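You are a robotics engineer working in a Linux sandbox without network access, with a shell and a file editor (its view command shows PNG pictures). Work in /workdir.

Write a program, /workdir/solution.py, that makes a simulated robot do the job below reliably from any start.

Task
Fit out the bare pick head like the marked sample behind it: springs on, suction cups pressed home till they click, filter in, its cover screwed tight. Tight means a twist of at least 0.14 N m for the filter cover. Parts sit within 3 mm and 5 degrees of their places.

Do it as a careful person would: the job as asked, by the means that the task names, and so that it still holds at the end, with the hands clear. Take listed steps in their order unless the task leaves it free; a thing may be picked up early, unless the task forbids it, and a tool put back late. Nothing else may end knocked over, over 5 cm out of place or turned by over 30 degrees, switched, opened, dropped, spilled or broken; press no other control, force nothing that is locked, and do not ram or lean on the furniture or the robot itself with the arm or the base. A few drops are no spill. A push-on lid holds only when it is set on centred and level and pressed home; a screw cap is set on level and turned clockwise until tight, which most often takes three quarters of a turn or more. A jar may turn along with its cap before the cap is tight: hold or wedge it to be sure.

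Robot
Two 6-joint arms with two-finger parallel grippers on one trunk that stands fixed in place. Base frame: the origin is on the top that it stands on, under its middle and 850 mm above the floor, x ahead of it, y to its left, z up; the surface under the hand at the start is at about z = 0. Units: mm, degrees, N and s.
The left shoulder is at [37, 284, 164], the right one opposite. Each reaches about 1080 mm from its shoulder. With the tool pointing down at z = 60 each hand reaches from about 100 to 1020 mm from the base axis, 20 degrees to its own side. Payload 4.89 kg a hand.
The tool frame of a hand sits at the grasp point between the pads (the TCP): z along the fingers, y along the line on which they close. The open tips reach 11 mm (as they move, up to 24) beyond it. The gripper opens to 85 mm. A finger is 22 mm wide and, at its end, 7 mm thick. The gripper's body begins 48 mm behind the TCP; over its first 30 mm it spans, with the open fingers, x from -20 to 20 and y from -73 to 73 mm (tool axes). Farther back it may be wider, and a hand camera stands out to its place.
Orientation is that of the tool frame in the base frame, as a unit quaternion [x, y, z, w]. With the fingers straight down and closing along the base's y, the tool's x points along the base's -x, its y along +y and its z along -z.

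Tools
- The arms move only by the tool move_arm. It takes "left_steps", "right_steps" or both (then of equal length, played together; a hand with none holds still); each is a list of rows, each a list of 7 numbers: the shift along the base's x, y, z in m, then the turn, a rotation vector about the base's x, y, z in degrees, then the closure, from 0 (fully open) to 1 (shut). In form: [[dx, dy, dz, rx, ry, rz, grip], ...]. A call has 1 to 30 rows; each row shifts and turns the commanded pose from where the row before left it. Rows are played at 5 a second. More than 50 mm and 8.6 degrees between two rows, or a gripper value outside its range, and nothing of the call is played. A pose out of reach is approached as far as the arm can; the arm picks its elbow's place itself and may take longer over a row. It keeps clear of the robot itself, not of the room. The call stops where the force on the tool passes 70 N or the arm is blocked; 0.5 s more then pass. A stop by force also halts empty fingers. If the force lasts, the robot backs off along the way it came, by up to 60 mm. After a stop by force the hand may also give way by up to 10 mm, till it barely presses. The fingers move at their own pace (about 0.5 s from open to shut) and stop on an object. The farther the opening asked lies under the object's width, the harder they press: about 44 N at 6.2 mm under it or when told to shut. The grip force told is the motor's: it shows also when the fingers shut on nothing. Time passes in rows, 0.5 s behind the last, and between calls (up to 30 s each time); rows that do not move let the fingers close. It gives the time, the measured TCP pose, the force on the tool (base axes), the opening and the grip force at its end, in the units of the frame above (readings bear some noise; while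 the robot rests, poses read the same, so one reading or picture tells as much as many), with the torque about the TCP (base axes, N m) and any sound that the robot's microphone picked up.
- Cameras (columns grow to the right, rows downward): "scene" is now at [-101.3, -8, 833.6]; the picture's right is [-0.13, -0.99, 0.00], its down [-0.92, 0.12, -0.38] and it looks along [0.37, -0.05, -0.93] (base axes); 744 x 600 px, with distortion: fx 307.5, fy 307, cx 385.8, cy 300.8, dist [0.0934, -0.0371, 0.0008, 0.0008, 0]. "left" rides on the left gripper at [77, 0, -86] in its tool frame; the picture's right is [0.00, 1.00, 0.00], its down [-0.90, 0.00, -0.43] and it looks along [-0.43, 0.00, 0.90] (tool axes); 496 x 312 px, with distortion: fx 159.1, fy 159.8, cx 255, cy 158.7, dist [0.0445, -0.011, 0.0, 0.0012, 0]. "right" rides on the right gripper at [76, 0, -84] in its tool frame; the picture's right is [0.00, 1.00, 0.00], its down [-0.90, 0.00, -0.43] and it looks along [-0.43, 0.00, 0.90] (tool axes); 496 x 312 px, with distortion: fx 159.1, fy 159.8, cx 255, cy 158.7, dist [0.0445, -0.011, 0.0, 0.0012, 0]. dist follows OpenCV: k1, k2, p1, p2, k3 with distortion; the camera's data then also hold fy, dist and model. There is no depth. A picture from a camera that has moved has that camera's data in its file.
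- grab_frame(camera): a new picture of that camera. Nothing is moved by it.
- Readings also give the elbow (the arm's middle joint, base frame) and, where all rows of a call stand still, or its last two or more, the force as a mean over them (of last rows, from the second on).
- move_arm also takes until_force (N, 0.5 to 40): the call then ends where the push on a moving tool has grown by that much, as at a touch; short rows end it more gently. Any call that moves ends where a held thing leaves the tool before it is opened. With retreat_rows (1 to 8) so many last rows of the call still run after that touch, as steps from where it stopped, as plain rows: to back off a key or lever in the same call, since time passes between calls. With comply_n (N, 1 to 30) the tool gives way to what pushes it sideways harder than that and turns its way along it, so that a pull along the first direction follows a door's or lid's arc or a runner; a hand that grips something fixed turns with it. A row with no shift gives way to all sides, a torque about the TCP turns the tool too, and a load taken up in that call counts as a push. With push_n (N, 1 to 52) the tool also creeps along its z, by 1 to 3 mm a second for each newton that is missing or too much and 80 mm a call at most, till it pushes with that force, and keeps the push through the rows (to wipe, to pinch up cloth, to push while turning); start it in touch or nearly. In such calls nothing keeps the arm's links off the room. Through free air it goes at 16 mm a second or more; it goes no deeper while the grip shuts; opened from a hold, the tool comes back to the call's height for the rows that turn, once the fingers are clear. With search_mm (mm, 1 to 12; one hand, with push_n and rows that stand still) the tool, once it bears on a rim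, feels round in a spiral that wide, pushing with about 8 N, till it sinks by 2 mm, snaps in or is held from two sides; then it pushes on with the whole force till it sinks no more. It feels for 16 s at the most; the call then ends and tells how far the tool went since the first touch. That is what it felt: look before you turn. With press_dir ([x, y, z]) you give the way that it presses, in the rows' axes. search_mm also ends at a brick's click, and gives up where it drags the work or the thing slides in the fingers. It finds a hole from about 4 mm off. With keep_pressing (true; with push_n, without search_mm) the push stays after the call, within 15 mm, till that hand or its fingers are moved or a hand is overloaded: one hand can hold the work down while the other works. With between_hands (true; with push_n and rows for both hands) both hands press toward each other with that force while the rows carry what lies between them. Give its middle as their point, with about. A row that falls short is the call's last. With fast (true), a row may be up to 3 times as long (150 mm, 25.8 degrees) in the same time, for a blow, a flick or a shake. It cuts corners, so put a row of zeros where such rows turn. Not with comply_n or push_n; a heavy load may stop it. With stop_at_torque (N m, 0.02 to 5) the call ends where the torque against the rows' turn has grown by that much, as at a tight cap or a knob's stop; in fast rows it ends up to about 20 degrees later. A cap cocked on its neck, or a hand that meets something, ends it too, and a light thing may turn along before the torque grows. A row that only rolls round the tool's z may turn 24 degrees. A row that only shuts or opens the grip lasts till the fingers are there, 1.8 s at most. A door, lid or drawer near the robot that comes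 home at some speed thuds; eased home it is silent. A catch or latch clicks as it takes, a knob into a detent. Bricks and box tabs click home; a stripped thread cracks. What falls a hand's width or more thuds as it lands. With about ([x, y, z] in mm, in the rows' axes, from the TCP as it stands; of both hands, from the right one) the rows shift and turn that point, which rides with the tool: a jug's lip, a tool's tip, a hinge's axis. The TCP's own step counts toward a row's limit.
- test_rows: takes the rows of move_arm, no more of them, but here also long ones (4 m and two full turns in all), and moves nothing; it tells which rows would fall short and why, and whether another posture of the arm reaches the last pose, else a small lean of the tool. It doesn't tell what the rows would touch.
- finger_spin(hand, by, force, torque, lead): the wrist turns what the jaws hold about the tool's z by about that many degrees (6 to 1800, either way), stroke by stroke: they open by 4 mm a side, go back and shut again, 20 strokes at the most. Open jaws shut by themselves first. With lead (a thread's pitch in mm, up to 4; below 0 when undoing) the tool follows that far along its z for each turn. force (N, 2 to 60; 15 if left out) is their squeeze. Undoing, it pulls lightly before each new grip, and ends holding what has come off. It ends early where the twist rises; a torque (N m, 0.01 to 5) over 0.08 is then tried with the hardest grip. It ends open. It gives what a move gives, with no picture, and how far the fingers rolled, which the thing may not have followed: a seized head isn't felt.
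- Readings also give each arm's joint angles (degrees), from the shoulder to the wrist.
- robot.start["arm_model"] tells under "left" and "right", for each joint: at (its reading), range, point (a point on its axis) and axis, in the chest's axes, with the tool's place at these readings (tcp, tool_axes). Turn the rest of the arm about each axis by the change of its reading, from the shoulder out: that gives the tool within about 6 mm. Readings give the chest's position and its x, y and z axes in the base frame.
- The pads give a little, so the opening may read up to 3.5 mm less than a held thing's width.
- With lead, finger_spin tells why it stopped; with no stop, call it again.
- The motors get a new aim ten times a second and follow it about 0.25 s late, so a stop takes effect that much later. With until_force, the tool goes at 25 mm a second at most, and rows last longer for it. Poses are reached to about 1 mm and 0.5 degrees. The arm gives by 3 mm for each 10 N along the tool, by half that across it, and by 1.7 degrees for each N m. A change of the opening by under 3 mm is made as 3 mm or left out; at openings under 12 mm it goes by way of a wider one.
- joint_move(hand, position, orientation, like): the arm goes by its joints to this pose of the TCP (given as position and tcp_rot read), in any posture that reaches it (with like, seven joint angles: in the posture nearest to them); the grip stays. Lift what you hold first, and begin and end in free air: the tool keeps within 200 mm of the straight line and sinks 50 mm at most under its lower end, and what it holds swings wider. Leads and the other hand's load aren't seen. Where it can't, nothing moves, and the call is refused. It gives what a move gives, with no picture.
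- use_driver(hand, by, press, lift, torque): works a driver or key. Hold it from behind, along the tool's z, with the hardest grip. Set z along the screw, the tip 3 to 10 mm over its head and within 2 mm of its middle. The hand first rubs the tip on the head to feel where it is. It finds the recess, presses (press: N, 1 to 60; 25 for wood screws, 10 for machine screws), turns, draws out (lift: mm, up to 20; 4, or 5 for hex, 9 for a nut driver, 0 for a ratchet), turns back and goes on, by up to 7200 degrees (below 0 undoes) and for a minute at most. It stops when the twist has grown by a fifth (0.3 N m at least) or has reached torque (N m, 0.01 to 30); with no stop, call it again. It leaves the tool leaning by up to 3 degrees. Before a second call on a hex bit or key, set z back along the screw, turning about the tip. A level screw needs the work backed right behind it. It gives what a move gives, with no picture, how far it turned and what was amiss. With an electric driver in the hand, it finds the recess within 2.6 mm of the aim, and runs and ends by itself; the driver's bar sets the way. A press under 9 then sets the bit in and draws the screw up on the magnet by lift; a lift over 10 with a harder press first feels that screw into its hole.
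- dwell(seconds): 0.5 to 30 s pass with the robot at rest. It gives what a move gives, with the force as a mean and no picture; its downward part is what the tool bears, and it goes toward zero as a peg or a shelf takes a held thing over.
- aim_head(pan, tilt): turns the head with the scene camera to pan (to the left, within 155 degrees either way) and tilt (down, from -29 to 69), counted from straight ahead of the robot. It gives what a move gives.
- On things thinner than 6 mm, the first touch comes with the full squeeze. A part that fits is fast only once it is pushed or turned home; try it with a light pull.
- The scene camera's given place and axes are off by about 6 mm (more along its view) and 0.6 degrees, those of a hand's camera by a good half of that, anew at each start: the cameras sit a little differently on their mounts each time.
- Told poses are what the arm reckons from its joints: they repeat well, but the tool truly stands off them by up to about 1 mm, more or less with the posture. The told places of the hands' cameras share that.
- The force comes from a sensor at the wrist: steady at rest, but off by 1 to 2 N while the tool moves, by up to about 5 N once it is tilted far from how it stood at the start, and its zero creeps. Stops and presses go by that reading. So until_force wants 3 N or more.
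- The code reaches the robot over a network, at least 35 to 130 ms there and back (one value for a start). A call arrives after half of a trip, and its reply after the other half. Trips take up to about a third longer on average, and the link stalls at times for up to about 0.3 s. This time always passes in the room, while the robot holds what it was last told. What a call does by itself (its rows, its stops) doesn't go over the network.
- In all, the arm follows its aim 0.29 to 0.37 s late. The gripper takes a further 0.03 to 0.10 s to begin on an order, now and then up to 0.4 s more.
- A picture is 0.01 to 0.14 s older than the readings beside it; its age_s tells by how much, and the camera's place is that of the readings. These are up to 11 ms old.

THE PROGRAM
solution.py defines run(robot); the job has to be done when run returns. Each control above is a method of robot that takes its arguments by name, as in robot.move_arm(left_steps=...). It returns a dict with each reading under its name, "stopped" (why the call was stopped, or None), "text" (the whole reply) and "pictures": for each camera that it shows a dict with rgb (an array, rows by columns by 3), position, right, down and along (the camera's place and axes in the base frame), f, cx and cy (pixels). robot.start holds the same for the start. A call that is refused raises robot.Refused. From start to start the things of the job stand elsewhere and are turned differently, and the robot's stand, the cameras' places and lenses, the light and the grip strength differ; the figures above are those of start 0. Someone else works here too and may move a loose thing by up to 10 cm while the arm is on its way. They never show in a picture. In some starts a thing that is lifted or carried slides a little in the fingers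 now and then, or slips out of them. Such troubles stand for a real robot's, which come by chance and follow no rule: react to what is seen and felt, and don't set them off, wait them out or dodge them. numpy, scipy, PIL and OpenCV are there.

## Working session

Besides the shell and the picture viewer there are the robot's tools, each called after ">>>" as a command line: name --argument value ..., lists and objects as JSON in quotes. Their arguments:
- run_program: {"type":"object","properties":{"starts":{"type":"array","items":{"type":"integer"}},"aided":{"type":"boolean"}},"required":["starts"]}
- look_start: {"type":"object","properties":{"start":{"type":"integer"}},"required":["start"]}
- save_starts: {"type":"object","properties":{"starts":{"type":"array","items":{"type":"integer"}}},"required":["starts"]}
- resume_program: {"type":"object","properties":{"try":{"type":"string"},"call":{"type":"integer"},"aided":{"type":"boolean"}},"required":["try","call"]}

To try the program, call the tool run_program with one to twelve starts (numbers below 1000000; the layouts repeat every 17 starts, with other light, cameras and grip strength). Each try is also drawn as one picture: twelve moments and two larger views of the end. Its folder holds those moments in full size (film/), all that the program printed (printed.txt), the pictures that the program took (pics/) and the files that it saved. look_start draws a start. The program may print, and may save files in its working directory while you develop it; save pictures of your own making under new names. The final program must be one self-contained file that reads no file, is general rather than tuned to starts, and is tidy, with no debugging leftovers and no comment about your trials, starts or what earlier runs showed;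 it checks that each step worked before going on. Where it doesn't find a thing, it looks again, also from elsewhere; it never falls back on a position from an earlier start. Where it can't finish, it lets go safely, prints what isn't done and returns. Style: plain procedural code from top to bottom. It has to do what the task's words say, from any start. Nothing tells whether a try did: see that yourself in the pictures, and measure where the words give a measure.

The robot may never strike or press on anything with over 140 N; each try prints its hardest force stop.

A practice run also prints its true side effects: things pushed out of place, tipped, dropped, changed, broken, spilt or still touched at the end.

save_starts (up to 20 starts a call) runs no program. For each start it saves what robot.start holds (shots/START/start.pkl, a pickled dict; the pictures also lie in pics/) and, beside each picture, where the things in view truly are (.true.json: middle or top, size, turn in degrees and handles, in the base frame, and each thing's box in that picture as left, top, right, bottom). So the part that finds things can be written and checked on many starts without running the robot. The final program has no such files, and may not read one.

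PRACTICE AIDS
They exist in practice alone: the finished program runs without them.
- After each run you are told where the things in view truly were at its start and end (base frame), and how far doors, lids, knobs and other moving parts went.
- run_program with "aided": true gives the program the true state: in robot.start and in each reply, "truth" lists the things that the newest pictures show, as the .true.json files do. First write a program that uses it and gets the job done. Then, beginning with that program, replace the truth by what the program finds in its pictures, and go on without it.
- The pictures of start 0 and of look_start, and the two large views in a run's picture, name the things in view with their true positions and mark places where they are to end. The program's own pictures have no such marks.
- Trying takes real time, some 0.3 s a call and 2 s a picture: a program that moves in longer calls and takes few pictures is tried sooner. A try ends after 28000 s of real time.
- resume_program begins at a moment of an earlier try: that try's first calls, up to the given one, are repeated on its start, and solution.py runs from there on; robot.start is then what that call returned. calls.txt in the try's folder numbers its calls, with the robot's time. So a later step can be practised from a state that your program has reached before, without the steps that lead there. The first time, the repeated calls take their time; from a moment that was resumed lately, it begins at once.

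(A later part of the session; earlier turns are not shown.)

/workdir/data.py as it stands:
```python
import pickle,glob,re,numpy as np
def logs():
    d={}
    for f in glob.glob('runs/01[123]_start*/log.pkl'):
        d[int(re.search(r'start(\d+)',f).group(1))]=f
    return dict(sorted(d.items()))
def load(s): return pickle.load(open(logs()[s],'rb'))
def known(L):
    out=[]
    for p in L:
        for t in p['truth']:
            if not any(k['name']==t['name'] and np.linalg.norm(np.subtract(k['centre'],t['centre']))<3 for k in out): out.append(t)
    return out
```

View /workdir/view/a.png

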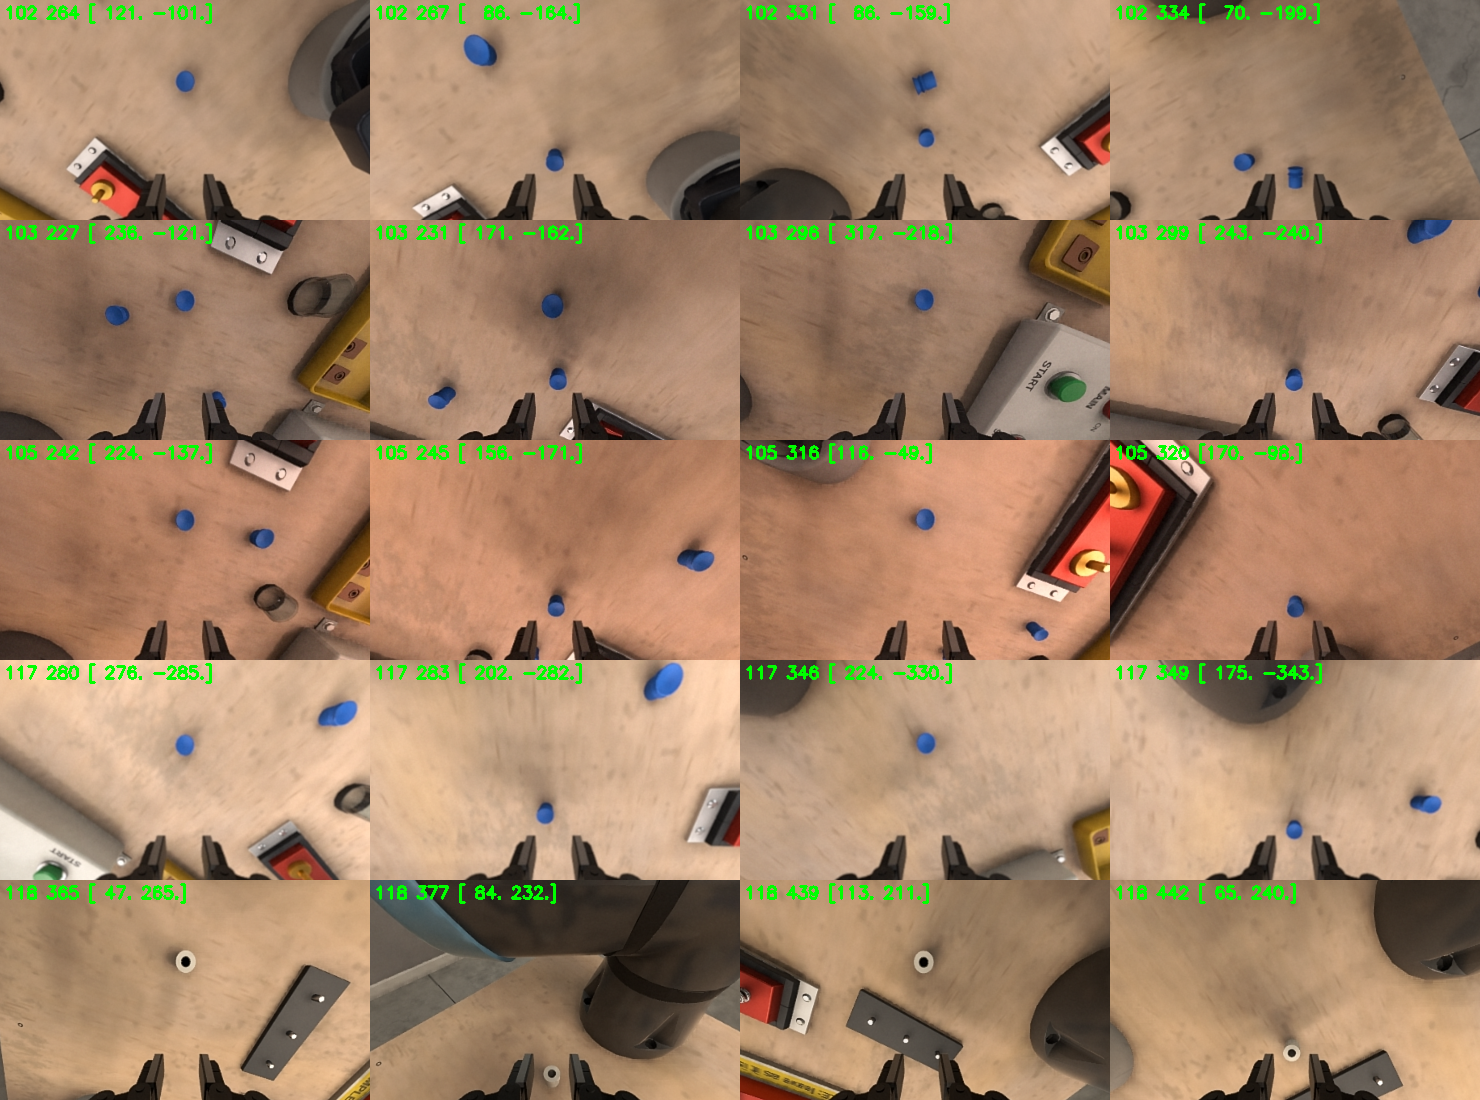

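>>> run_program --starts '[119,120,121,122,123,124,125,126,127]'

```text
start 119: the program ran to its end; ended at 558 s after 362 calls; force stops 0; side effects: none; picture: runs/064_start119/film.png
truly, at the start (base frame, mm): spindle spring middle [135.0, 232.0, 23.0], turned -55.0 degrees; spindle spring middle [165.0, 177.0, 23.0], turned 103.0 degrees; filter cartridge middle [410.0, -25.0, 13.0], turned -93.0 degrees; suction cup middle [123.0, -98.0, 10.0], turned 52.0 degrees; suction cup middle [127.0, -205.0, 10.0], turned -121.0 degrees; filter cover middle [283.0, -233.0, 19.0], turned -87.0 degrees; copper contact middle [500.0, 354.0, 5.0], turned 81.0 degrees; copper contact middle [470.0, 354.0, 5.0], turned 97.0 degrees; copper contact middle [440.0, 356.0, 5.0], turned 81.0 degrees; main switch middle [528.0, -295.0, 66.0], turned to 90.0 degrees (shut 0.0, open 90.0); copper contact middle [500.0, 388.0, 5.0], turned -95.0 degrees; copper contact middle [470.0, 389.0, 5.0], turned -81.0 degrees; copper contact middle [440.0, 390.0, 5.0], turned -92.0 degrees; blue parts tray middle [470.0, 405.0, 14.0], turned -90.0 degrees; start button middle [462.0, -295.0, 62.0], slid to -0.0 (shut 0.0, open 4.0); copper contact middle [500.0, 421.0, 5.0], turned 81.0 degrees
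truly, at the end (base frame, mm): spindle spring middle [275.0, 26.0, 43.0], turned -54.0 degrees; spindle spring middle [275.0, -26.0, 43.0], turned 65.0 degrees; spindle spring middle [275.0, 78.0, 43.0], turned 89.0 degrees; filter cartridge middle [274.0, -78.0, 48.0], turned -91.0 degrees; suction cup middle [275.0, 26.0, 68.0], turned 29.0 degrees; suction cup middle [275.0, -26.0, 68.0], turned -106.0 degrees; suction cup middle [275.0, 78.0, 68.0], turned 149.0 degrees; filter cover middle [275.0, -78.0, 47.0], turned -56.0 degrees; emergency stop middle [460.0, -560.0, 78.0], slid to 0.0 (shut 0.0, open 8.0); parts scale tare button middle [394.0, -995.0, 19.0], slid to -0.0 (shut 0.0, open 2.0)
truly, parts that move: main switch turns from 0 (shut) to 90 (open) degrees: 90 at the start, 90 to 90 on the way, 90 at the end; start button slides from 0 (shut) to 4 (open) mm: -0 at the start, -0 to -0 on the way, -0 at the end; stop button slides from 0 (shut) to 4 (open) mm: -0 at the start, -0 to -0 on the way, -0 at the end; emergency stop slides from 0 (shut) to 8 (open) mm: 0 at the start, 0 to 0 on the way, 0 at the end; speed dial turns from -60 (shut) to 60 (open) degrees: 0 at the start, 0 to 0 on the way, 0 at the end; zero button slides from 0 (shut) to 4 (open) mm: -0 at the start, -0 to -0 on the way, -0 at the end; direction switch turns from -45 (shut) to 45 (open) degrees: 45 at the start, 45 to 45 on the way, 45 at the end; hood lamp switch turns from 0 (shut) to 90 (open) degrees: 90 at the start, 90 to 90 on the way, 90 at the end

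start 120: the program ran to its end; ended at 909 s after 526 calls; force stops 0; side effects: none; picture: runs/064_start120/film.png
truly, at the start (base frame, mm): spindle spring middle [300.0, 289.0, 23.0], turned -85.0 degrees; spindle spring middle [293.0, 241.0, 23.0], turned 44.0 degrees; filter cartridge middle [116.0, 220.0, 13.0], turned 110.0 degrees; suction cup middle [176.0, -160.0, 10.0], turned -90.0 degrees; suction cup middle [318.0, -220.0, 10.0], turned -71.0 degrees; suction cup middle [237.0, -124.0, 10.0], turned -97.0 degrees; filter cover middle [353.0, -81.0, 19.0], turned -92.0 degrees; tarnished contact middle [465.0, -41.0, 5.0], turned -95.0 degrees; tarnished contact middle [465.0, -75.0, 5.0], turned 80.0 degrees; copper contact middle [675.0, -19.0, 7.0], turned -91.0 degrees; yellow rework tray middle [450.0, -90.0, 14.0], turned -90.0 degrees; main switch middle [528.0, -245.0, 66.0], turned to 90.0 degrees (shut 0.0, open 90.0); tarnished contact middle [430.0, -107.0, 5.0], turned -90.0 degrees; copper contact middle [500.0, 471.0, 5.0], turned 81.0 degrees; copper contact middle [500.0, 505.0, 5.0], turned -90.0 degrees; tarnished contact middle [438.0, -139.0, 5.0], turned 86.0 degrees
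truly, at the end (base frame, mm): spindle spring middle [275.0, 23.0, 43.0], turned -1.0 degrees; filter cartridge middle [275.0, -29.0, 48.0], turned 96.0 degrees; suction cup middle [275.0, 76.0, 68.0], turned -92.0 degrees; suction cup middle [275.0, 24.0, 68.0], turned -15.0 degrees; suction cup middle [275.0, 128.0, 68.0], turned -72.0 degrees; filter cover middle [275.0, -28.0, 48.0], turned -56.0 degrees; parts scale tare button middle [394.0, -945.0, 19.0], slid to -0.0 (shut 0.0, open 2.0); parts scale middle [480.0, -890.0, 9.0], turned -90.0 degrees
truly, parts that move: main switch turns from 0 (shut) to 90 (open) degrees: 90 at the start, 90 to 90 on the way, 90 at the end; start button slides from 0 (shut) to 4 (open) mm: -0 at the start, -0 to -0 on the way, -0 at the end; stop button slides from 0 (shut) to 4 (open) mm: -0 at the start, -0 to -0 on the way, -0 at the end; speed dial turns from -60 (shut) to 60 (open) degrees: 0 at the start, 0 to 0 on the way, 0 at the end; direction switch turns from -45 (shut) to 45 (open) degrees: 45 at the start, 45 to 45 on the way, 45 at the end; zero button slides from 0 (shut) to 4 (open) mm: -0 at the start, -0 to -0 on the way, -0 at the end; emergency stop slides from 0 (shut) to 8 (open) mm: 0 at the start, 0 to 0 on the way, 0 at the end; hood lamp switch turns from 0 (shut) to 90 (open) degrees: 90 at the start, 90 to 90 on the way, 90 at the end
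the cup has missed its pin; trying again

start 121: the program ran to its end; ended at 738 s after 458 calls; force stops 0; side effects: none; picture: runs/064_start121/film.png
truly, at the start (base frame, mm): spindle spring middle [202.0, 248.0, 23.0], turned -91.0 degrees; spindle spring middle [204.0, 169.0, 23.0], turned 138.0 degrees; spindle spring middle [123.0, 49.0, 15.0], turned 18.0 degrees; filter cartridge middle [341.0, -47.0, 13.0], turned 27.0 degrees; suction cup middle [149.0, -114.0, 10.0], turned 137.0 degrees; suction cup middle [120.0, -193.0, 10.0], turned -127.0 degrees; suction cup middle [196.0, -287.0, 10.0], turned -79.0 degrees; filter cover middle [334.0, -191.0, 19.0], turned -156.0 degrees; main switch middle [528.0, -295.0, 66.0], turned to 90.0 degrees (shut 0.0, open 90.0); start button middle [462.0, -295.0, 62.0], slid to -0.0 (shut 0.0, open 4.0); speed dial middle [528.0, -375.0, 66.0], turned to 0.0 degrees (shut -60.0, open 60.0); stop button middle [462.0, -375.0, 62.0], slid to -0.0 (shut 0.0, open 4.0); direction switch middle [528.0, -455.0, 66.0], turned to 45.0 degrees (shut -45.0, open 45.0); zero button middle [462.0, -455.0, 62.0], slid to -0.0 (shut 0.0, open 4.0); tarnished contact middle [438.0, -189.0, 5.0], turned 86.0 degrees; yellow rework tray middle [450.0, -140.0, 14.0], turned -90.0 degrees
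truly, at the end (base frame, mm): spindle spring middle [275.0, 77.0, 43.0], turned -150.0 degrees; spindle spring middle [275.0, 25.0, 43.0], turned 111.0 degrees; spindle spring middle [275.0, -27.0, 43.0], turned 66.0 degrees; filter cartridge middle [275.0, -78.0, 48.0], turned 59.0 degrees; suction cup middle [275.0, 26.0, 68.0], turned 60.0 degrees; suction cup middle [275.0, 78.0, 68.0], turned -123.0 degrees; suction cup middle [275.0, -26.0, 68.0], turned -47.0 degrees; filter cover middle [275.0, -78.0, 47.0], turned -121.0 degrees; emergency stop middle [460.0, -560.0, 78.0], slid to 0.0 (shut 0.0, open 8.0); parts scale tare button middle [394.0, -995.0, 19.0], slid to -0.0 (shut 0.0, open 2.0)
truly, parts that move: main switch turns from 0 (shut) to 90 (open) degrees: 90 at the start, 90 to 90 on the way, 90 at the end; start button slides from 0 (shut) to 4 (open) mm: -0 at the start, -0 to -0 on the way, -0 at the end; speed dial turns from -60 (shut) to 60 (open) degrees: 0 at the start, 0 to 0 on the way, 0 at the end; stop button slides from 0 (shut) to 4 (open) mm: -0 at the start, -0 to -0 on the way, -0 at the end; direction switch turns from -45 (shut) to 45 (open) degrees: 45 at the start, 45 to 45 on the way, 45 at the end; zero button slides from 0 (shut) to 4 (open) mm: -0 at the start, -0 to -0 on the way, -0 at the end; emergency stop slides from 0 (shut) to 8 (open) mm: 0 at the start, 0 to 0 on the way, 0 at the end; hood lamp switch turns from 0 (shut) to 90 (open) degrees: 90 at the start, 90 to 90 on the way, 90 at the end
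the cup is not in the fingers; trying again

start 122: the program ran to its end; ended at 632 s after 383 calls; force stops 0; side effects: none; picture: runs/064_start122/film.png
truly, at the start (base frame, mm): spindle spring middle [135.0, 195.0, 23.0], turned -91.0 degrees; filter cartridge middle [361.0, 389.0, 13.0], turned 165.0 degrees; suction cup middle [115.0, -43.0, 10.0], turned -96.0 degrees; suction cup middle [221.0, -132.0, 10.0], turned -93.0 degrees; suction cup middle [301.0, -121.0, 10.0], turned -72.0 degrees; filter cover middle [352.0, -179.0, 19.0], turned -25.0 degrees; tarnished contact middle [465.0, -41.0, 5.0], turned -95.0 degrees; tarnished contact middle [465.0, -75.0, 5.0], turned 80.0 degrees; yellow rework tray middle [450.0, -90.0, 14.0], turned -90.0 degrees; tarnished contact middle [430.0, -107.0, 5.0], turned -90.0 degrees; copper contact middle [500.0, 505.0, 5.0], turned -90.0 degrees; copper contact middle [470.0, 506.0, 5.0], turned -80.0 degrees; tarnished contact middle [438.0, -139.0, 5.0], turned 86.0 degrees; copper contact middle [500.0, 471.0, 5.0], turned 81.0 degrees; copper contact middle [440.0, 503.0, 5.0], turned -84.0 degrees; copper contact middle [470.0, 471.0, 5.0], turned 85.0 degrees
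truly, at the end (base frame, mm): spindle spring middle [275.0, 23.0, 43.0], turned -165.0 degrees; spindle spring middle [275.0, 75.0, 43.0], turned -179.0 degrees; spindle spring middle [275.0, 127.0, 43.0], turned -47.0 degrees; filter cartridge middle [275.0, -29.0, 48.0], turned 88.0 degrees; suction cup middle [275.0, 128.0, 68.0], turned -167.0 degrees; suction cup middle [275.0, 76.0, 68.0], turned -79.0 degrees; suction cup middle [275.0, 24.0, 68.0], turned -47.0 degrees; filter cover middle [275.0, -28.0, 48.0], turned 10.0 degrees; parts scale tare button middle [394.0, -945.0, 19.0], slid to -0.0 (shut 0.0, open 2.0); parts scale middle [480.0, -890.0, 9.0], turned -90.0 degrees
truly, parts that move: start button slides from 0 (shut) to 4 (open) mm: -0 at the start, -0 to -0 on the way, -0 at the end; main switch turns from 0 (shut) to 90 (open) degrees: 90 at the start, 90 to 90 on the way, 90 at the end; stop button slides from 0 (shut) to 4 (open) mm: -0 at the start, -0 to -0 on the way, -0 at the end; speed dial turns from -60 (shut) to 60 (open) degrees: 0 at the start, 0 to 0 on the way, 0 at the end; zero button slides from 0 (shut) to 4 (open) mm: -0 at the start, -0 to -0 on the way, -0 at the end; direction switch turns from -45 (shut) to 45 (open) degrees: 45 at the start, 45 to 45 on the way, 45 at the end; emergency stop slides from 0 (shut) to 8 (open) mm: 0 at the start, 0 to 0 on the way, 0 at the end; hood lamp switch turns from 0 (shut) to 90 (open) degrees: 90 at the start, 90 to 90 on the way, 90 at the end

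start 123: the program ran to its end; ended at 543 s after 364 calls; force stops 0; side effects: none; picture: runs/064_start123/film.png
truly, at the start (base frame, mm): spindle spring middle [239.0, 260.0, 23.0], turned -114.0 degrees; spindle spring middle [217.0, 204.0, 23.0], turned -105.0 degrees; spindle spring middle [203.0, 177.0, 23.0], turned -114.0 degrees; filter cartridge middle [314.0, 189.0, 13.0], turned -94.0 degrees; suction cup middle [186.0, -106.0, 10.0], turned -123.0 degrees; suction cup middle [236.0, -235.0, 10.0], turned -96.0 degrees; suction cup middle [199.0, -247.0, 10.0], turned 103.0 degrees; filter cover middle [271.0, -189.0, 19.0], turned 171.0 degrees; main switch middle [528.0, -295.0, 66.0], turned to 90.0 degrees (shut 0.0, open 90.0); start button middle [462.0, -295.0, 62.0], slid to -0.0 (shut 0.0, open 4.0); speed dial middle [528.0, -375.0, 66.0], turned to 0.0 degrees (shut -60.0, open 60.0); copper contact middle [500.0, 354.0, 5.0], turned 81.0 degrees; copper contact middle [470.0, 354.0, 5.0], turned 97.0 degrees; stop button middle [462.0, -375.0, 62.0], slid to -0.0 (shut 0.0, open 4.0); copper contact middle [440.0, 356.0, 5.0], turned 81.0 degrees; copper contact middle [500.0, 388.0, 5.0], turned -95.0 degrees
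truly, at the end (base frame, mm): spindle spring middle [275.0, 25.0, 43.0], turned -164.0 degrees; spindle spring middle [275.0, -26.0, 43.0], turned -149.0 degrees; spindle spring middle [275.0, 77.0, 43.0], turned -85.0 degrees; filter cartridge middle [275.0, -78.0, 48.0], turned -136.0 degrees; suction cup middle [275.0, 26.0, 68.0], turned -117.0 degrees; suction cup middle [275.0, 78.0, 68.0], turned -63.0 degrees; suction cup middle [275.0, -26.0, 68.0], turned 135.0 degrees; filter cover middle [275.0, -78.0, 48.0], turned -150.0 degrees; emergency stop middle [460.0, -560.0, 78.0], slid to 0.0 (shut 0.0, open 8.0); parts scale tare button middle [394.0, -995.0, 19.0], slid to -0.0 (shut 0.0, open 2.0)
truly, parts that move: main switch turns from 0 (shut) to 90 (open) degrees: 90 at the start, 90 to 90 on the way, 90 at the end; start button slides from 0 (shut) to 4 (open) mm: -0 at the start, -0 to -0 on the way, -0 at the end; speed dial turns from -60 (shut) to 60 (open) degrees: 0 at the start, 0 to 0 on the way, 0 at the end; stop button slides from 0 (shut) to 4 (open) mm: -0 at the start, -0 to -0 on the way, -0 at the end; emergency stop slides from 0 (shut) to 8 (open) mm: 0 at the start, 0 to 0 on the way, 0 at the end; zero button slides from 0 (shut) to 4 (open) mm: -0 at the start, -0 to -0 on the way, -0 at the end; direction switch turns from -45 (shut) to 45 (open) degrees: 45 at the start, 45 to 45 on the way, 45 at the end; hood lamp switch turns from 0 (shut) to 90 (open) degrees: 90 at the start, 90 to 90 on the way, 90 at the end

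start 124: the program ran to its end; ended at 585 s after 364 calls; force stops 0; side effects: none; picture: runs/064_start124/film.png
truly, at the start (base frame, mm): spindle spring middle [331.0, 257.0, 23.0], turned -96.0 degrees; spindle spring middle [309.0, 227.0, 23.0], turned -78.0 degrees; spindle spring middle [233.0, 150.0, 15.0], turned -71.0 degrees; filter cartridge middle [150.0, 7.0, 13.0], turned 173.0 degrees; suction cup middle [207.0, -198.0, 10.0], turned -53.0 degrees; suction cup middle [279.0, -241.0, 10.0], turned -82.0 degrees; suction cup middle [262.0, -163.0, 10.0], turned 55.0 degrees; filter cover middle [186.0, -121.0, 19.0], turned -106.0 degrees; main switch middle [528.0, -295.0, 66.0], turned to 90.0 degrees (shut 0.0, open 90.0); copper contact middle [500.0, 354.0, 5.0], turned 81.0 degrees; start button middle [462.0, -295.0, 62.0], slid to -0.0 (shut 0.0, open 4.0); copper contact middle [470.0, 354.0, 5.0], turned 97.0 degrees; copper contact middle [440.0, 356.0, 5.0], turned 81.0 degrees; speed dial middle [528.0, -375.0, 66.0], turned to 0.0 degrees (shut -60.0, open 60.0); copper contact middle [500.0, 388.0, 5.0], turned -95.0 degrees; copper contact middle [470.0, 389.0, 5.0], turned -81.0 degrees
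truly, at the end (base frame, mm): spindle spring middle [275.0, 25.0, 43.0], turned -157.0 degrees; spindle spring middle [275.0, 78.0, 43.0], turned -169.0 degrees; spindle spring middle [275.0, -26.0, 43.0], turned -113.0 degrees; filter cartridge middle [274.0, -78.0, 48.0], turned 173.0 degrees; suction cup middle [275.0, -26.0, 68.0], turned -22.0 degrees; suction cup middle [275.0, 78.0, 68.0], turned -60.0 degrees; suction cup middle [275.0, 26.0, 68.0], turned 63.0 degrees; filter cover middle [275.0, -78.0, 48.0], turned -99.0 degrees; emergency stop middle [460.0, -560.0, 78.0], slid to 0.0 (shut 0.0, open 8.0); parts scale tare button middle [394.0, -995.0, 19.0], slid to -0.0 (shut 0.0, open 2.0)
truly, parts that move: main switch turns from 0 (shut) to 90 (open) degrees: 90 at the start, 90 to 90 on the way, 90 at the end; start button slides from 0 (shut) to 4 (open) mm: -0 at the start, -0 to -0 on the way, -0 at the end; speed dial turns from -60 (shut) to 60 (open) degrees: 0 at the start, 0 to 0 on the way, 0 at the end; emergency stop slides from 0 (shut) to 8 (open) mm: 0 at the start, 0 to 0 on the way, 0 at the end; stop button slides from 0 (shut) to 4 (open) mm: -0 at the start, -0 to -0 on the way, -0 at the end; zero button slides from 0 (shut) to 4 (open) mm: -0 at the start, -0 to -0 on the way, -0 at the end; direction switch turns from -45 (shut) to 45 (open) degrees: 45 at the start, 45 to 45 on the way, 45 at the end; hood lamp switch turns from 0 (shut) to 90 (open) degrees: 90 at the start, 90 to 90 on the way, 90 at the end

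start 125: the program ran to its end; ended at 592 s after 365 calls; force stops 0; side effects: none; picture: runs/064_start125/film.png
truly, at the start (base frame, mm): spindle spring middle [138.0, 228.0, 23.0], turned -13.0 degrees; spindle spring middle [172.0, 211.0, 23.0], turned -66.0 degrees; filter cartridge middle [311.0, 3.0, 13.0], turned -19.0 degrees; suction cup middle [138.0, 3.0, 10.0], turned -81.0 degrees; suction cup middle [103.0, -154.0, 10.0], turned -123.0 degrees; suction cup middle [197.0, -271.0, 10.0], turned -85.0 degrees; filter cover middle [264.0, -214.0, 19.0], turned -107.0 degrees; tarnished contact middle [415.0, -41.0, 5.0], turned -95.0 degrees; tarnished contact middle [415.0, -75.0, 5.0], turned 80.0 degrees; yellow rework tray middle [400.0, -90.0, 14.0], turned -90.0 degrees; copper contact middle [450.0, 438.0, 5.0], turned -95.0 degrees; copper contact middle [450.0, 404.0, 5.0], turned 81.0 degrees; copper contact middle [625.0, -19.0, 7.0], turned -91.0 degrees; tarnished contact middle [380.0, -107.0, 5.0], turned -90.0 degrees; copper contact middle [450.0, 471.0, 5.0], turned 81.0 degrees; copper contact middle [450.0, 505.0, 5.0], turned -90.0 degrees
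truly, at the end (base frame, mm): spindle spring middle [225.0, 24.0, 43.0], turned -10.0 degrees; spindle spring middle [225.0, 127.0, 43.0], turned -111.0 degrees; filter cartridge middle [225.0, -28.0, 48.0], turned -48.0 degrees; suction cup middle [225.0, 128.0, 68.0], turned 43.0 degrees; suction cup middle [225.0, 76.0, 68.0], turned 163.0 degrees; suction cup middle [225.0, 24.0, 68.0], turned 137.0 degrees; filter cover middle [225.0, -28.0, 48.0], turned -82.0 degrees; parts scale tare button middle [344.0, -945.0, 19.0], slid to -0.0 (shut 0.0, open 2.0); parts scale middle [430.0, -890.0, 9.0], turned -90.0 degrees; emergency stop middle [410.0, -510.0, 78.0], slid to 0.0 (shut 0.0, open 8.0); steel parts dish middle [210.0, -1090.0, 21.0], turned -90.0 degrees
truly, parts that move: start button slides from 0 (shut) to 4 (open) mm: -0 at the start, -0 to -0 on the way, -0 at the end; main switch turns from 0 (shut) to 90 (open) degrees: 90 at the start, 90 to 90 on the way, 90 at the end; emergency stop slides from 0 (shut) to 8 (open) mm: 0 at the start, 0 to 0 on the way, 0 at the end; stop button slides from 0 (shut) to 4 (open) mm: -0 at the start, -0 to -0 on the way, -0 at the end; speed dial turns from -60 (shut) to 60 (open) degrees: 0 at the start, 0 to 0 on the way, 0 at the end; direction switch turns from -45 (shut) to 45 (open) degrees: 45 at the start, 45 to 45 on the way, 45 at the end; zero button slides from 0 (shut) to 4 (open) mm: -0 at the start, -0 to -0 on the way, -0 at the end; hood lamp switch turns from 0 (shut) to 90 (open) degrees: 90 at the start, 90 to 90 on the way, 90 at the end

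start 126: the program ran to its end; ended at 658 s after 435 calls; force stops 0; side effects: none; picture: runs/064_start126/film.png
truly, at the start (base frame, mm): spindle spring middle [253.0, 354.0, 15.0], turned 110.0 degrees; spindle spring middle [295.0, 236.0, 23.0], turned -74.0 degrees; spindle spring middle [316.0, 151.0, 7.0], turned 16.0 degrees; filter cartridge middle [183.0, 227.0, 13.0], turned 169.0 degrees; suction cup middle [159.0, -126.0, 10.0], turned -59.0 degrees; suction cup middle [259.0, -260.0, 10.0], turned 42.0 degrees; filter cover middle [332.0, -207.0, 19.0], turned -99.0 degrees; main switch middle [528.0, -295.0, 66.0], turned to 90.0 degrees (shut 0.0, open 90.0); start button middle [462.0, -295.0, 62.0], slid to -0.0 (shut 0.0, open 4.0); speed dial middle [528.0, -375.0, 66.0], turned to 0.0 degrees (shut -60.0, open 60.0); stop button middle [462.0, -375.0, 62.0], slid to -0.0 (shut 0.0, open 4.0); tarnished contact middle [438.0, -189.0, 5.0], turned 86.0 degrees; yellow rework tray middle [450.0, -140.0, 14.0], turned -90.0 degrees; tarnished contact middle [465.0, -125.0, 5.0], turned 80.0 degrees; tarnished contact middle [430.0, -157.0, 5.0], turned -90.0 degrees; copper contact middle [500.0, 354.0, 5.0], turned 81.0 degrees
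truly, at the end (base frame, mm): spindle spring middle [276.0, 25.0, 43.0], turned 33.0 degrees; spindle spring middle [275.0, 77.0, 43.0], turned -120.0 degrees; spindle spring middle [275.0, -26.0, 43.0], turned 72.0 degrees; filter cartridge middle [275.0, -79.0, 48.0], turned 136.0 degrees; suction cup middle [275.0, -26.0, 68.0], turned -45.0 degrees; suction cup middle [275.0, 26.0, 68.0], turned 122.0 degrees; suction cup middle [275.0, 78.0, 68.0], turned -87.0 degrees; filter cover middle [275.0, -78.0, 48.0], turned -61.0 degrees; emergency stop middle [460.0, -560.0, 78.0], slid to 0.0 (shut 0.0, open 8.0); parts scale tare button middle [394.0, -995.0, 19.0], slid to -0.0 (shut 0.0, open 2.0)
truly, parts that move: main switch turns from 0 (shut) to 90 (open) degrees: 90 at the start, 90 to 90 on the way, 90 at the end; start button slides from 0 (shut) to 4 (open) mm: -0 at the start, -0 to -0 on the way, -0 at the end; speed dial turns from -60 (shut) to 60 (open) degrees: 0 at the start, 0 to 0 on the way, 0 at the end; stop button slides from 0 (shut) to 4 (open) mm: -0 at the start, -0 to -0 on the way, -0 at the end; emergency stop slides from 0 (shut) to 8 (open) mm: 0 at the start, 0 to 0 on the way, 0 at the end; direction switch turns from -45 (shut) to 45 (open) degrees: 45 at the start, 45 to 45 on the way, 45 at the end; zero button slides from 0 (shut) to 4 (open) mm: -0 at the start, -0 to -0 on the way, -0 at the end; hood lamp switch turns from 0 (shut) to 90 (open) degrees: 90 at the start, 90 to 90 on the way, 90 at the end
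the cup is no longer where it was; trying again

start 127: the program ran to its end; ended at 657 s after 450 calls; force stops 0; side effects: none; picture: runs/064_start127/film.png
truly, at the start (base frame, mm): spindle spring middle [192.0, 263.0, 15.0], turned 158.0 degrees; spindle spring middle [179.0, 153.0, 23.0], turned -74.0 degrees; spindle spring middle [184.0, 101.0, 23.0], turned 10.0 degrees; filter cartridge middle [266.0, 317.0, 13.0], turned -126.0 degrees; suction cup middle [306.0, -218.0, 10.0], turned -68.0 degrees; suction cup middle [97.0, -180.0, 10.0], turned -72.0 degrees; suction cup middle [240.0, -239.0, 10.0], turned -101.0 degrees; filter cover middle [166.0, -189.0, 19.0], turned 68.0 degrees; main switch middle [528.0, -295.0, 66.0], turned to 90.0 degrees (shut 0.0, open 90.0); speed dial middle [528.0, -375.0, 66.0], turned to 0.0 degrees (shut -60.0, open 60.0); start button middle [462.0, -295.0, 62.0], slid to -0.0 (shut 0.0, open 4.0); stop button middle [462.0, -375.0, 62.0], slid to -0.0 (shut 0.0, open 4.0); direction switch middle [528.0, -455.0, 66.0], turned to 45.0 degrees (shut -45.0, open 45.0); copper contact middle [500.0, 354.0, 5.0], turned 81.0 degrees; copper contact middle [470.0, 354.0, 5.0], turned 97.0 degrees; zero button middle [462.0, -455.0, 62.0], slid to -0.0 (shut 0.0, open 4.0)
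truly, at the end (base frame, mm): spindle spring middle [275.0, -26.0, 43.0], turned -110.0 degrees; spindle spring middle [275.0, 26.0, 43.0], turned -94.0 degrees; spindle spring middle [275.0, 78.0, 43.0], turned -5.0 degrees; filter cartridge middle [275.0, -78.0, 48.0], turned 172.0 degrees; suction cup middle [275.0, -26.0, 68.0], turned 14.0 degrees; suction cup middle [275.0, 78.0, 68.0], turned -62.0 degrees; suction cup middle [275.0, 26.0, 68.0], turned -62.0 degrees; filter cover middle [275.0, -78.0, 48.0], turned 89.0 degrees; emergency stop middle [460.0, -560.0, 78.0], slid to 0.0 (shut 0.0, open 8.0); parts scale tare button middle [394.0, -995.0, 19.0], slid to -0.0 (shut 0.0, open 2.0)
truly, parts that move: main switch turns from 0 (shut) to 90 (open) degrees: 90 at the start, 90 to 90 on the way, 90 at the end; speed dial turns from -60 (shut) to 60 (open) degrees: 0 at the start, 0 to 0 on the way, 0 at the end; start button slides from 0 (shut) to 4 (open) mm: -0 at the start, -0 to -0 on the way, -0 at the end; stop button slides from 0 (shut) to 4 (open) mm: -0 at the start, -0 to -0 on the way, -0 at the end; direction switch turns from -45 (shut) to 45 (open) degrees: 45 at the start, 45 to 45 on the way, 45 at the end; zero button slides from 0 (shut) to 4 (open) mm: -0 at the start, -0 to -0 on the way, -0 at the end; emergency stop slides from 0 (shut) to 8 (open) mm: 0 at the start, 0 to 0 on the way, 0 at the end; hood lamp switch turns from 0 (shut) to 90 (open) degrees: 90 at the start, 90 to 90 on the way, 90 at the end
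the cup is not in the fingers; trying again
```

```bash
cd /workdir && cmp solution.py final_062.py && echo same && ls runs/064_start120 runs/064_start125 && ls runs/064_start120/pics | tail -20 && cat last.py && cat lib.py
```

```text
same
runs/064_start120:
calls.txt
film
film.png
pics
printed.txt
solution.py

runs/064_start125:
calls.txt
film
film.png
pics
printed.txt
solution.py
491_left.json
491_left.png
494_left.json
494_left.png
497_left.json
497_left.png
505_left.json
505_left.png
518_left.json
518_left.png
524_right.json
524_right.png
528_right.json
528_right.png
535_right.json
535_right.png
545_right.json
545_right.png
548_right.json
548_right.png
# last.py run ... : late hand pictures of each run that look at all three spindles
import sys,glob,json,cv2,numpy as np
ims=[]
for d in sys.argv[1:]:
    f=sorted(glob.glob('runs/%s/pics/*.png'%d),key=lambda s:int(s.split('/')[-1].split('_')[0]))
    for g in f[-9:]:
        im=cv2.imread(g); cv2.putText(im,g.split('/')[-1],(4,18),0,0.6,(0,255,0),2); ims.append(im)
cv2.imwrite('view/a.png',np.vstack([np.hstack(ims[i:i+3]) for i in range(0,len(ims),3)]))
import glob,time,sys,pickle
from data import *
for _f in sorted(glob.glob('/workdir/src/[a-g]_*.py')):
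    exec(compile(open(_f).read(),_f,'exec'))
np.set_printoptions(suppress=True,precision=2,linewidth=220)
def shots_of(L,J,pics):
    woods={h:wood_colour([as_shot(p,None) for p in L if p['hand']==h and 'calib' in p['tag']]) for h in J['blocks']}
    return [mounted(as_shot(p,woods[p['hand']]),J['mounts'][p['hand']]) for p in pics]
```

```bash
cd /workdir && cat runs/064_start120/printed.txt; echo ------; cat runs/064_start125/printed.txt; echo -----; cat runs/064_start121/printed.txt; echo ----; cat runs/064_start127/printed.txt
```

```text
the cup has missed its pin; trying again
------
-----
the cup is not in the fingers; trying again
----
the cup is not in the fingers; trying again
```

```bash
cd /workdir && cat > crop_end.py <<'EOF'
import sys,glob,json,cv2,numpy as np
from lib import *
rows=[]
for d,hx,hy in [('064_start120',275,50),('064_start125',225,50)]:
    f=sorted(glob.glob('runs/%s/pics/*.png'%d),key=lambda s:int(s.split('/')[-1].split('_')[0]))
    ims=[]
    for g in f[-10:]:
        im=cv2.imread(g); im=cv2.resize(im,None,fx=1.0,fy=1.0)
        cv2.putText(im,d[-3:]+' '+g.split('/')[-1],(4,18),0,0.6,(0,255,0),2); ims.append(im)
    cv2.imwrite('view/end_%s.png'%d[-3:],np.vstack([np.hstack(ims[i:i+3]) for i in range(1,10,3)]))
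EOF
python crop_end.py; grep -n "^def " src/a_*.py src/b_*.py | head -60
```

```text
src/b_motion.py:5:def other(hand):
src/b_motion.py:9:def wrap(angle):
src/b_motion.py:13:def heading(angle):
src/b_motion.py:17:def bearing(vector):
src/b_motion.py:21:def distance(points, place):
src/b_motion.py:26:def tool_axes(yaw, tilt=0.0):
src/b_motion.py:31:def yaw_and_tilt(axes):
src/b_motion.py:36:def pose(job, hand):
src/b_motion.py:41:def tip_reach(opening):
src/b_motion.py:46:def wrist_and_swing(job, hand, place, axes):
src/b_motion.py:53:def posture(job, hand, place, axes):
src/b_motion.py:72:def line_gap(points, start, end):
src/b_motion.py:77:def hand_boxes(opening):
src/b_motion.py:88:def body_gap(job, hand, place, axes, opening):
src/b_motion.py:109:def route(job, hand, start, goal, height=TRAVEL_HEIGHT):
src/b_motion.py:132:def closure(opening):
src/b_motion.py:136:def rows_through(start, poses, opening):
src/b_motion.py:145:def passable(job, hand, poses, opening):
src/b_motion.py:157:def note(job, reply):
src/b_motion.py:164:def play(job, hand, rows, **options):
src/b_motion.py:173:def follow(job, hand, poses, opening):
src/b_motion.py:188:def travel(job, hand, goal, opening, height=TRAVEL_HEIGHT, then=()):
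src/b_motion.py:197:def shift(job, hand, offset, opening, stride=20.0, **options):
src/b_motion.py:204:def set_fingers(job, hand, opening):
src/b_motion.py:209:def settle(job, hand, place, opening, within=0.3):
src/b_motion.py:218:def withdraw(job, hand, place, yaw, opening):
src/b_motion.py:236:def park(job, hand):
```

View /workdir/view/end_120.png

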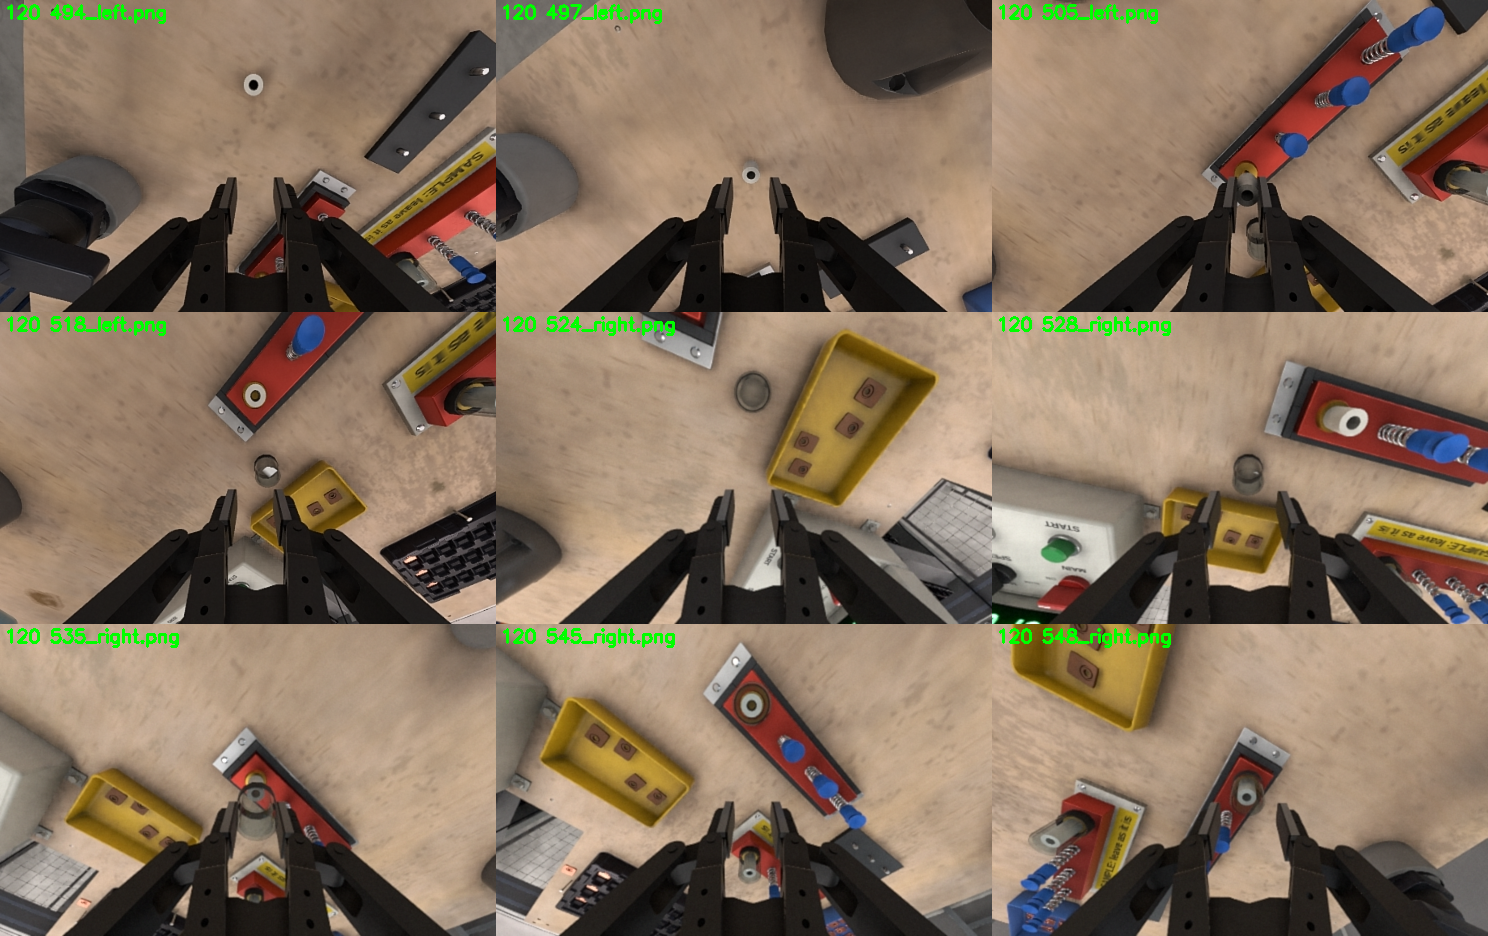

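View /workdir/view/end_125.png

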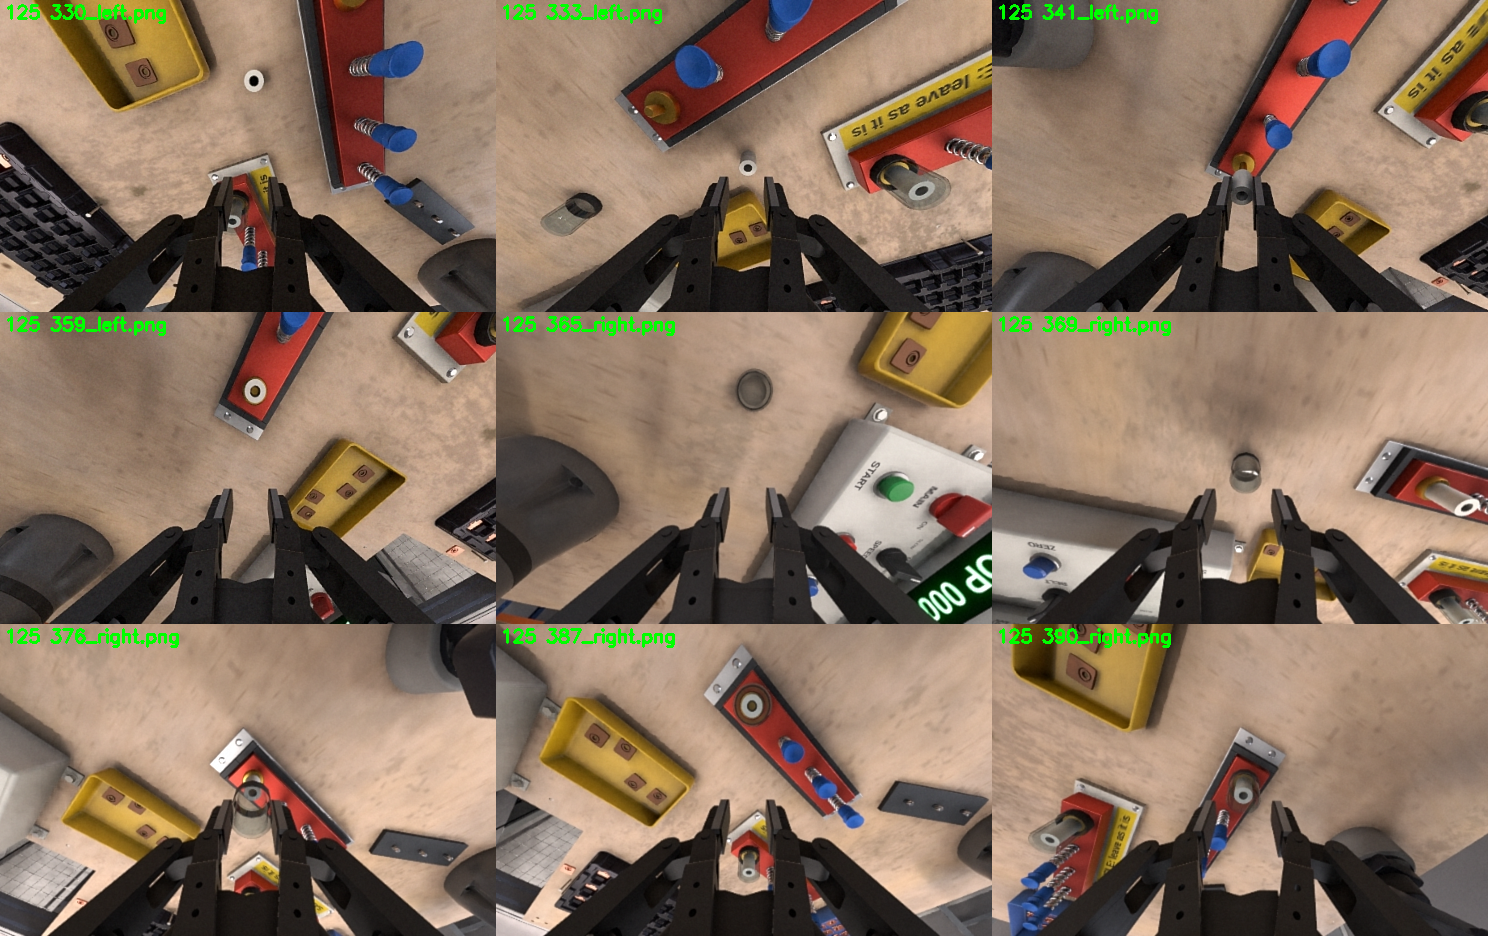

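```bash
cd /workdir && sed -n 1,5p runs/064_start120/calls.txt | cut -c1-220; wc -l runs/064_start12[017]/calls.txt; grep -n "missed its pin" -B32 -A25 solution.py | sed -n 1,120p
```

```text
1 0.1 s test_rows
2 6.8 s move_arm
3 6.8 s test_rows
4 10.1 s move_arm
5 10.2 s grab_frame
  526 runs/064_start120/calls.txt
  458 runs/064_start121/calls.txt
  450 runs/064_start127/calls.txt
 1434 total
1220-        shift(job, hand, place - pose(job, hand)[0], opening)
1221-    return all(stops)
1222-
1223-
1224-def mount(job, hand, station):
1225-    """Lower the held part over its pin; while it comes down on the pin's end, feel round and try ever farther off."""
1226-    held, kind = job.held, KINDS[job.held.kind]
1227-    seat, way = seat_of(job.head, held.kind, station), kind.meets - kind.home
1228-    carry(job, hand, settings(job, hand, held, seat, 0.0, room_heights(job, None, station)), way + 10.0)
1229-    axes = pose(job, hand)[1]
1230-    home = seat_of(sight_head(job, hand), held.kind, station) - axes @ held.middle
1231-    offsets = [radius * heading(yaw_and_tilt(axes)[0] + 360.0 * step / count)
1232-               for radius, count in ((0.0, 1), (1.6, 4), (3.6, 8)) for step in range(count)]
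1233-    pin_end, above = way, way + 8.0
1234-    for offset in offsets:
1235-        settle(job, hand, home + offset + above * UP, kind.shut)
1236-        shift(job, hand, -(above + 6.0) * UP, kind.shut, 1.5, until_force=4.0)
1237-        if not job.clicked and pose(job, hand)[0][2] - home[2] > 4.0:
1238-            press(job, hand, kind.shut, (9.0,), search_mm=4.0)
1239-        check_grip(job, hand)
1240-        height = pose(job, hand)[0][2] - home[2]
1241-        if height < pin_end - way / 2 or job.clicked:
1242-            break
1243-        pin_end = max(pin_end, height)
1244-        above = pin_end + 4.0
1245-        shift(job, hand, (above - height) * UP, kind.shut, 4.0)
1246-    else:
1247-        raise Mishap(f"the {held.kind} does not go on")
1248-    if held.kind == "cup":
1249-        press(job, hand, kind.shut, (15.0, 19.0))
1250-    if not (job.clicked or held.kind == "cover" or on_pin(job, hand, kind.shut)):
1251-        shift(job, hand, (way + 10.0) * UP, kind.shut, 4.0)
1252:        raise Mishap(f"the {held.kind} has missed its pin")
1253-    let_go(job, hand)
1254-
1255-
1256-def is_on(job, hand, name, station):
1257-    """Whether a part of this kind is seen on the station, where the bare head shows red or brass."""
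1258-    kind = KINDS[name]
1259-    top = seat_of(job.blocks[hand], name, station) + (-10.0 if name == "cover" else kind.length / 2) * UP
1260-    shot = look_down_on(job, hand, top, [(215.0, 0.0), (200.0, 25.0), (250.0, 25.0), (200.0, 42.0)], 30.0)
1261-    if shot is None:
1262-        raise Mishap("the head cannot be seen from above")
1263-    warmth = shot.rgb[..., 0] - shot.rgb[..., 2]
1264-    bare = on_head(job.blocks[hand], station - 26.0 * np.sign(station), np.linspace(-16.0, 16.0, 17))
1265-    ring = np.median(ring_values(shot, warmth, top, [3.5 if name == "cup" else kind.width / 2 - 1.3]))
1266-    return ring < {"cup": -0.2, "cover": 0.75}.get(name, 0.55) * np.median(sample(warmth, project(shot, bare)))
1267-
1268-
1269-def reach_over(job, hand, middle, opening, station, turns=(0.0,)):
1270-    """Bring the upright hand's finger tips 12 mm over a station's part, free to go down to a place and turn there."""
1271-    points, room, options = hand_points(opening), room_heights(job, None, station), []
1272-    place = middle + tip_reach(opening) * UP
1273-    for yaw in np.arange(0.0, 360.0, 15.0):
1274-        poses = [(place, tool_axes(yaw + turn)) for turn in turns]
1275-        options.append((max(pose_cost(job, hand, *each, opening, room, points) for each in poses), poses))
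1276-    for _, poses in cheapest_first(options)[:12]:
1277-        if travel(job, hand, (place + 32.0 * UP, poses[0][1]), opening, 125.0, then=poses):
```

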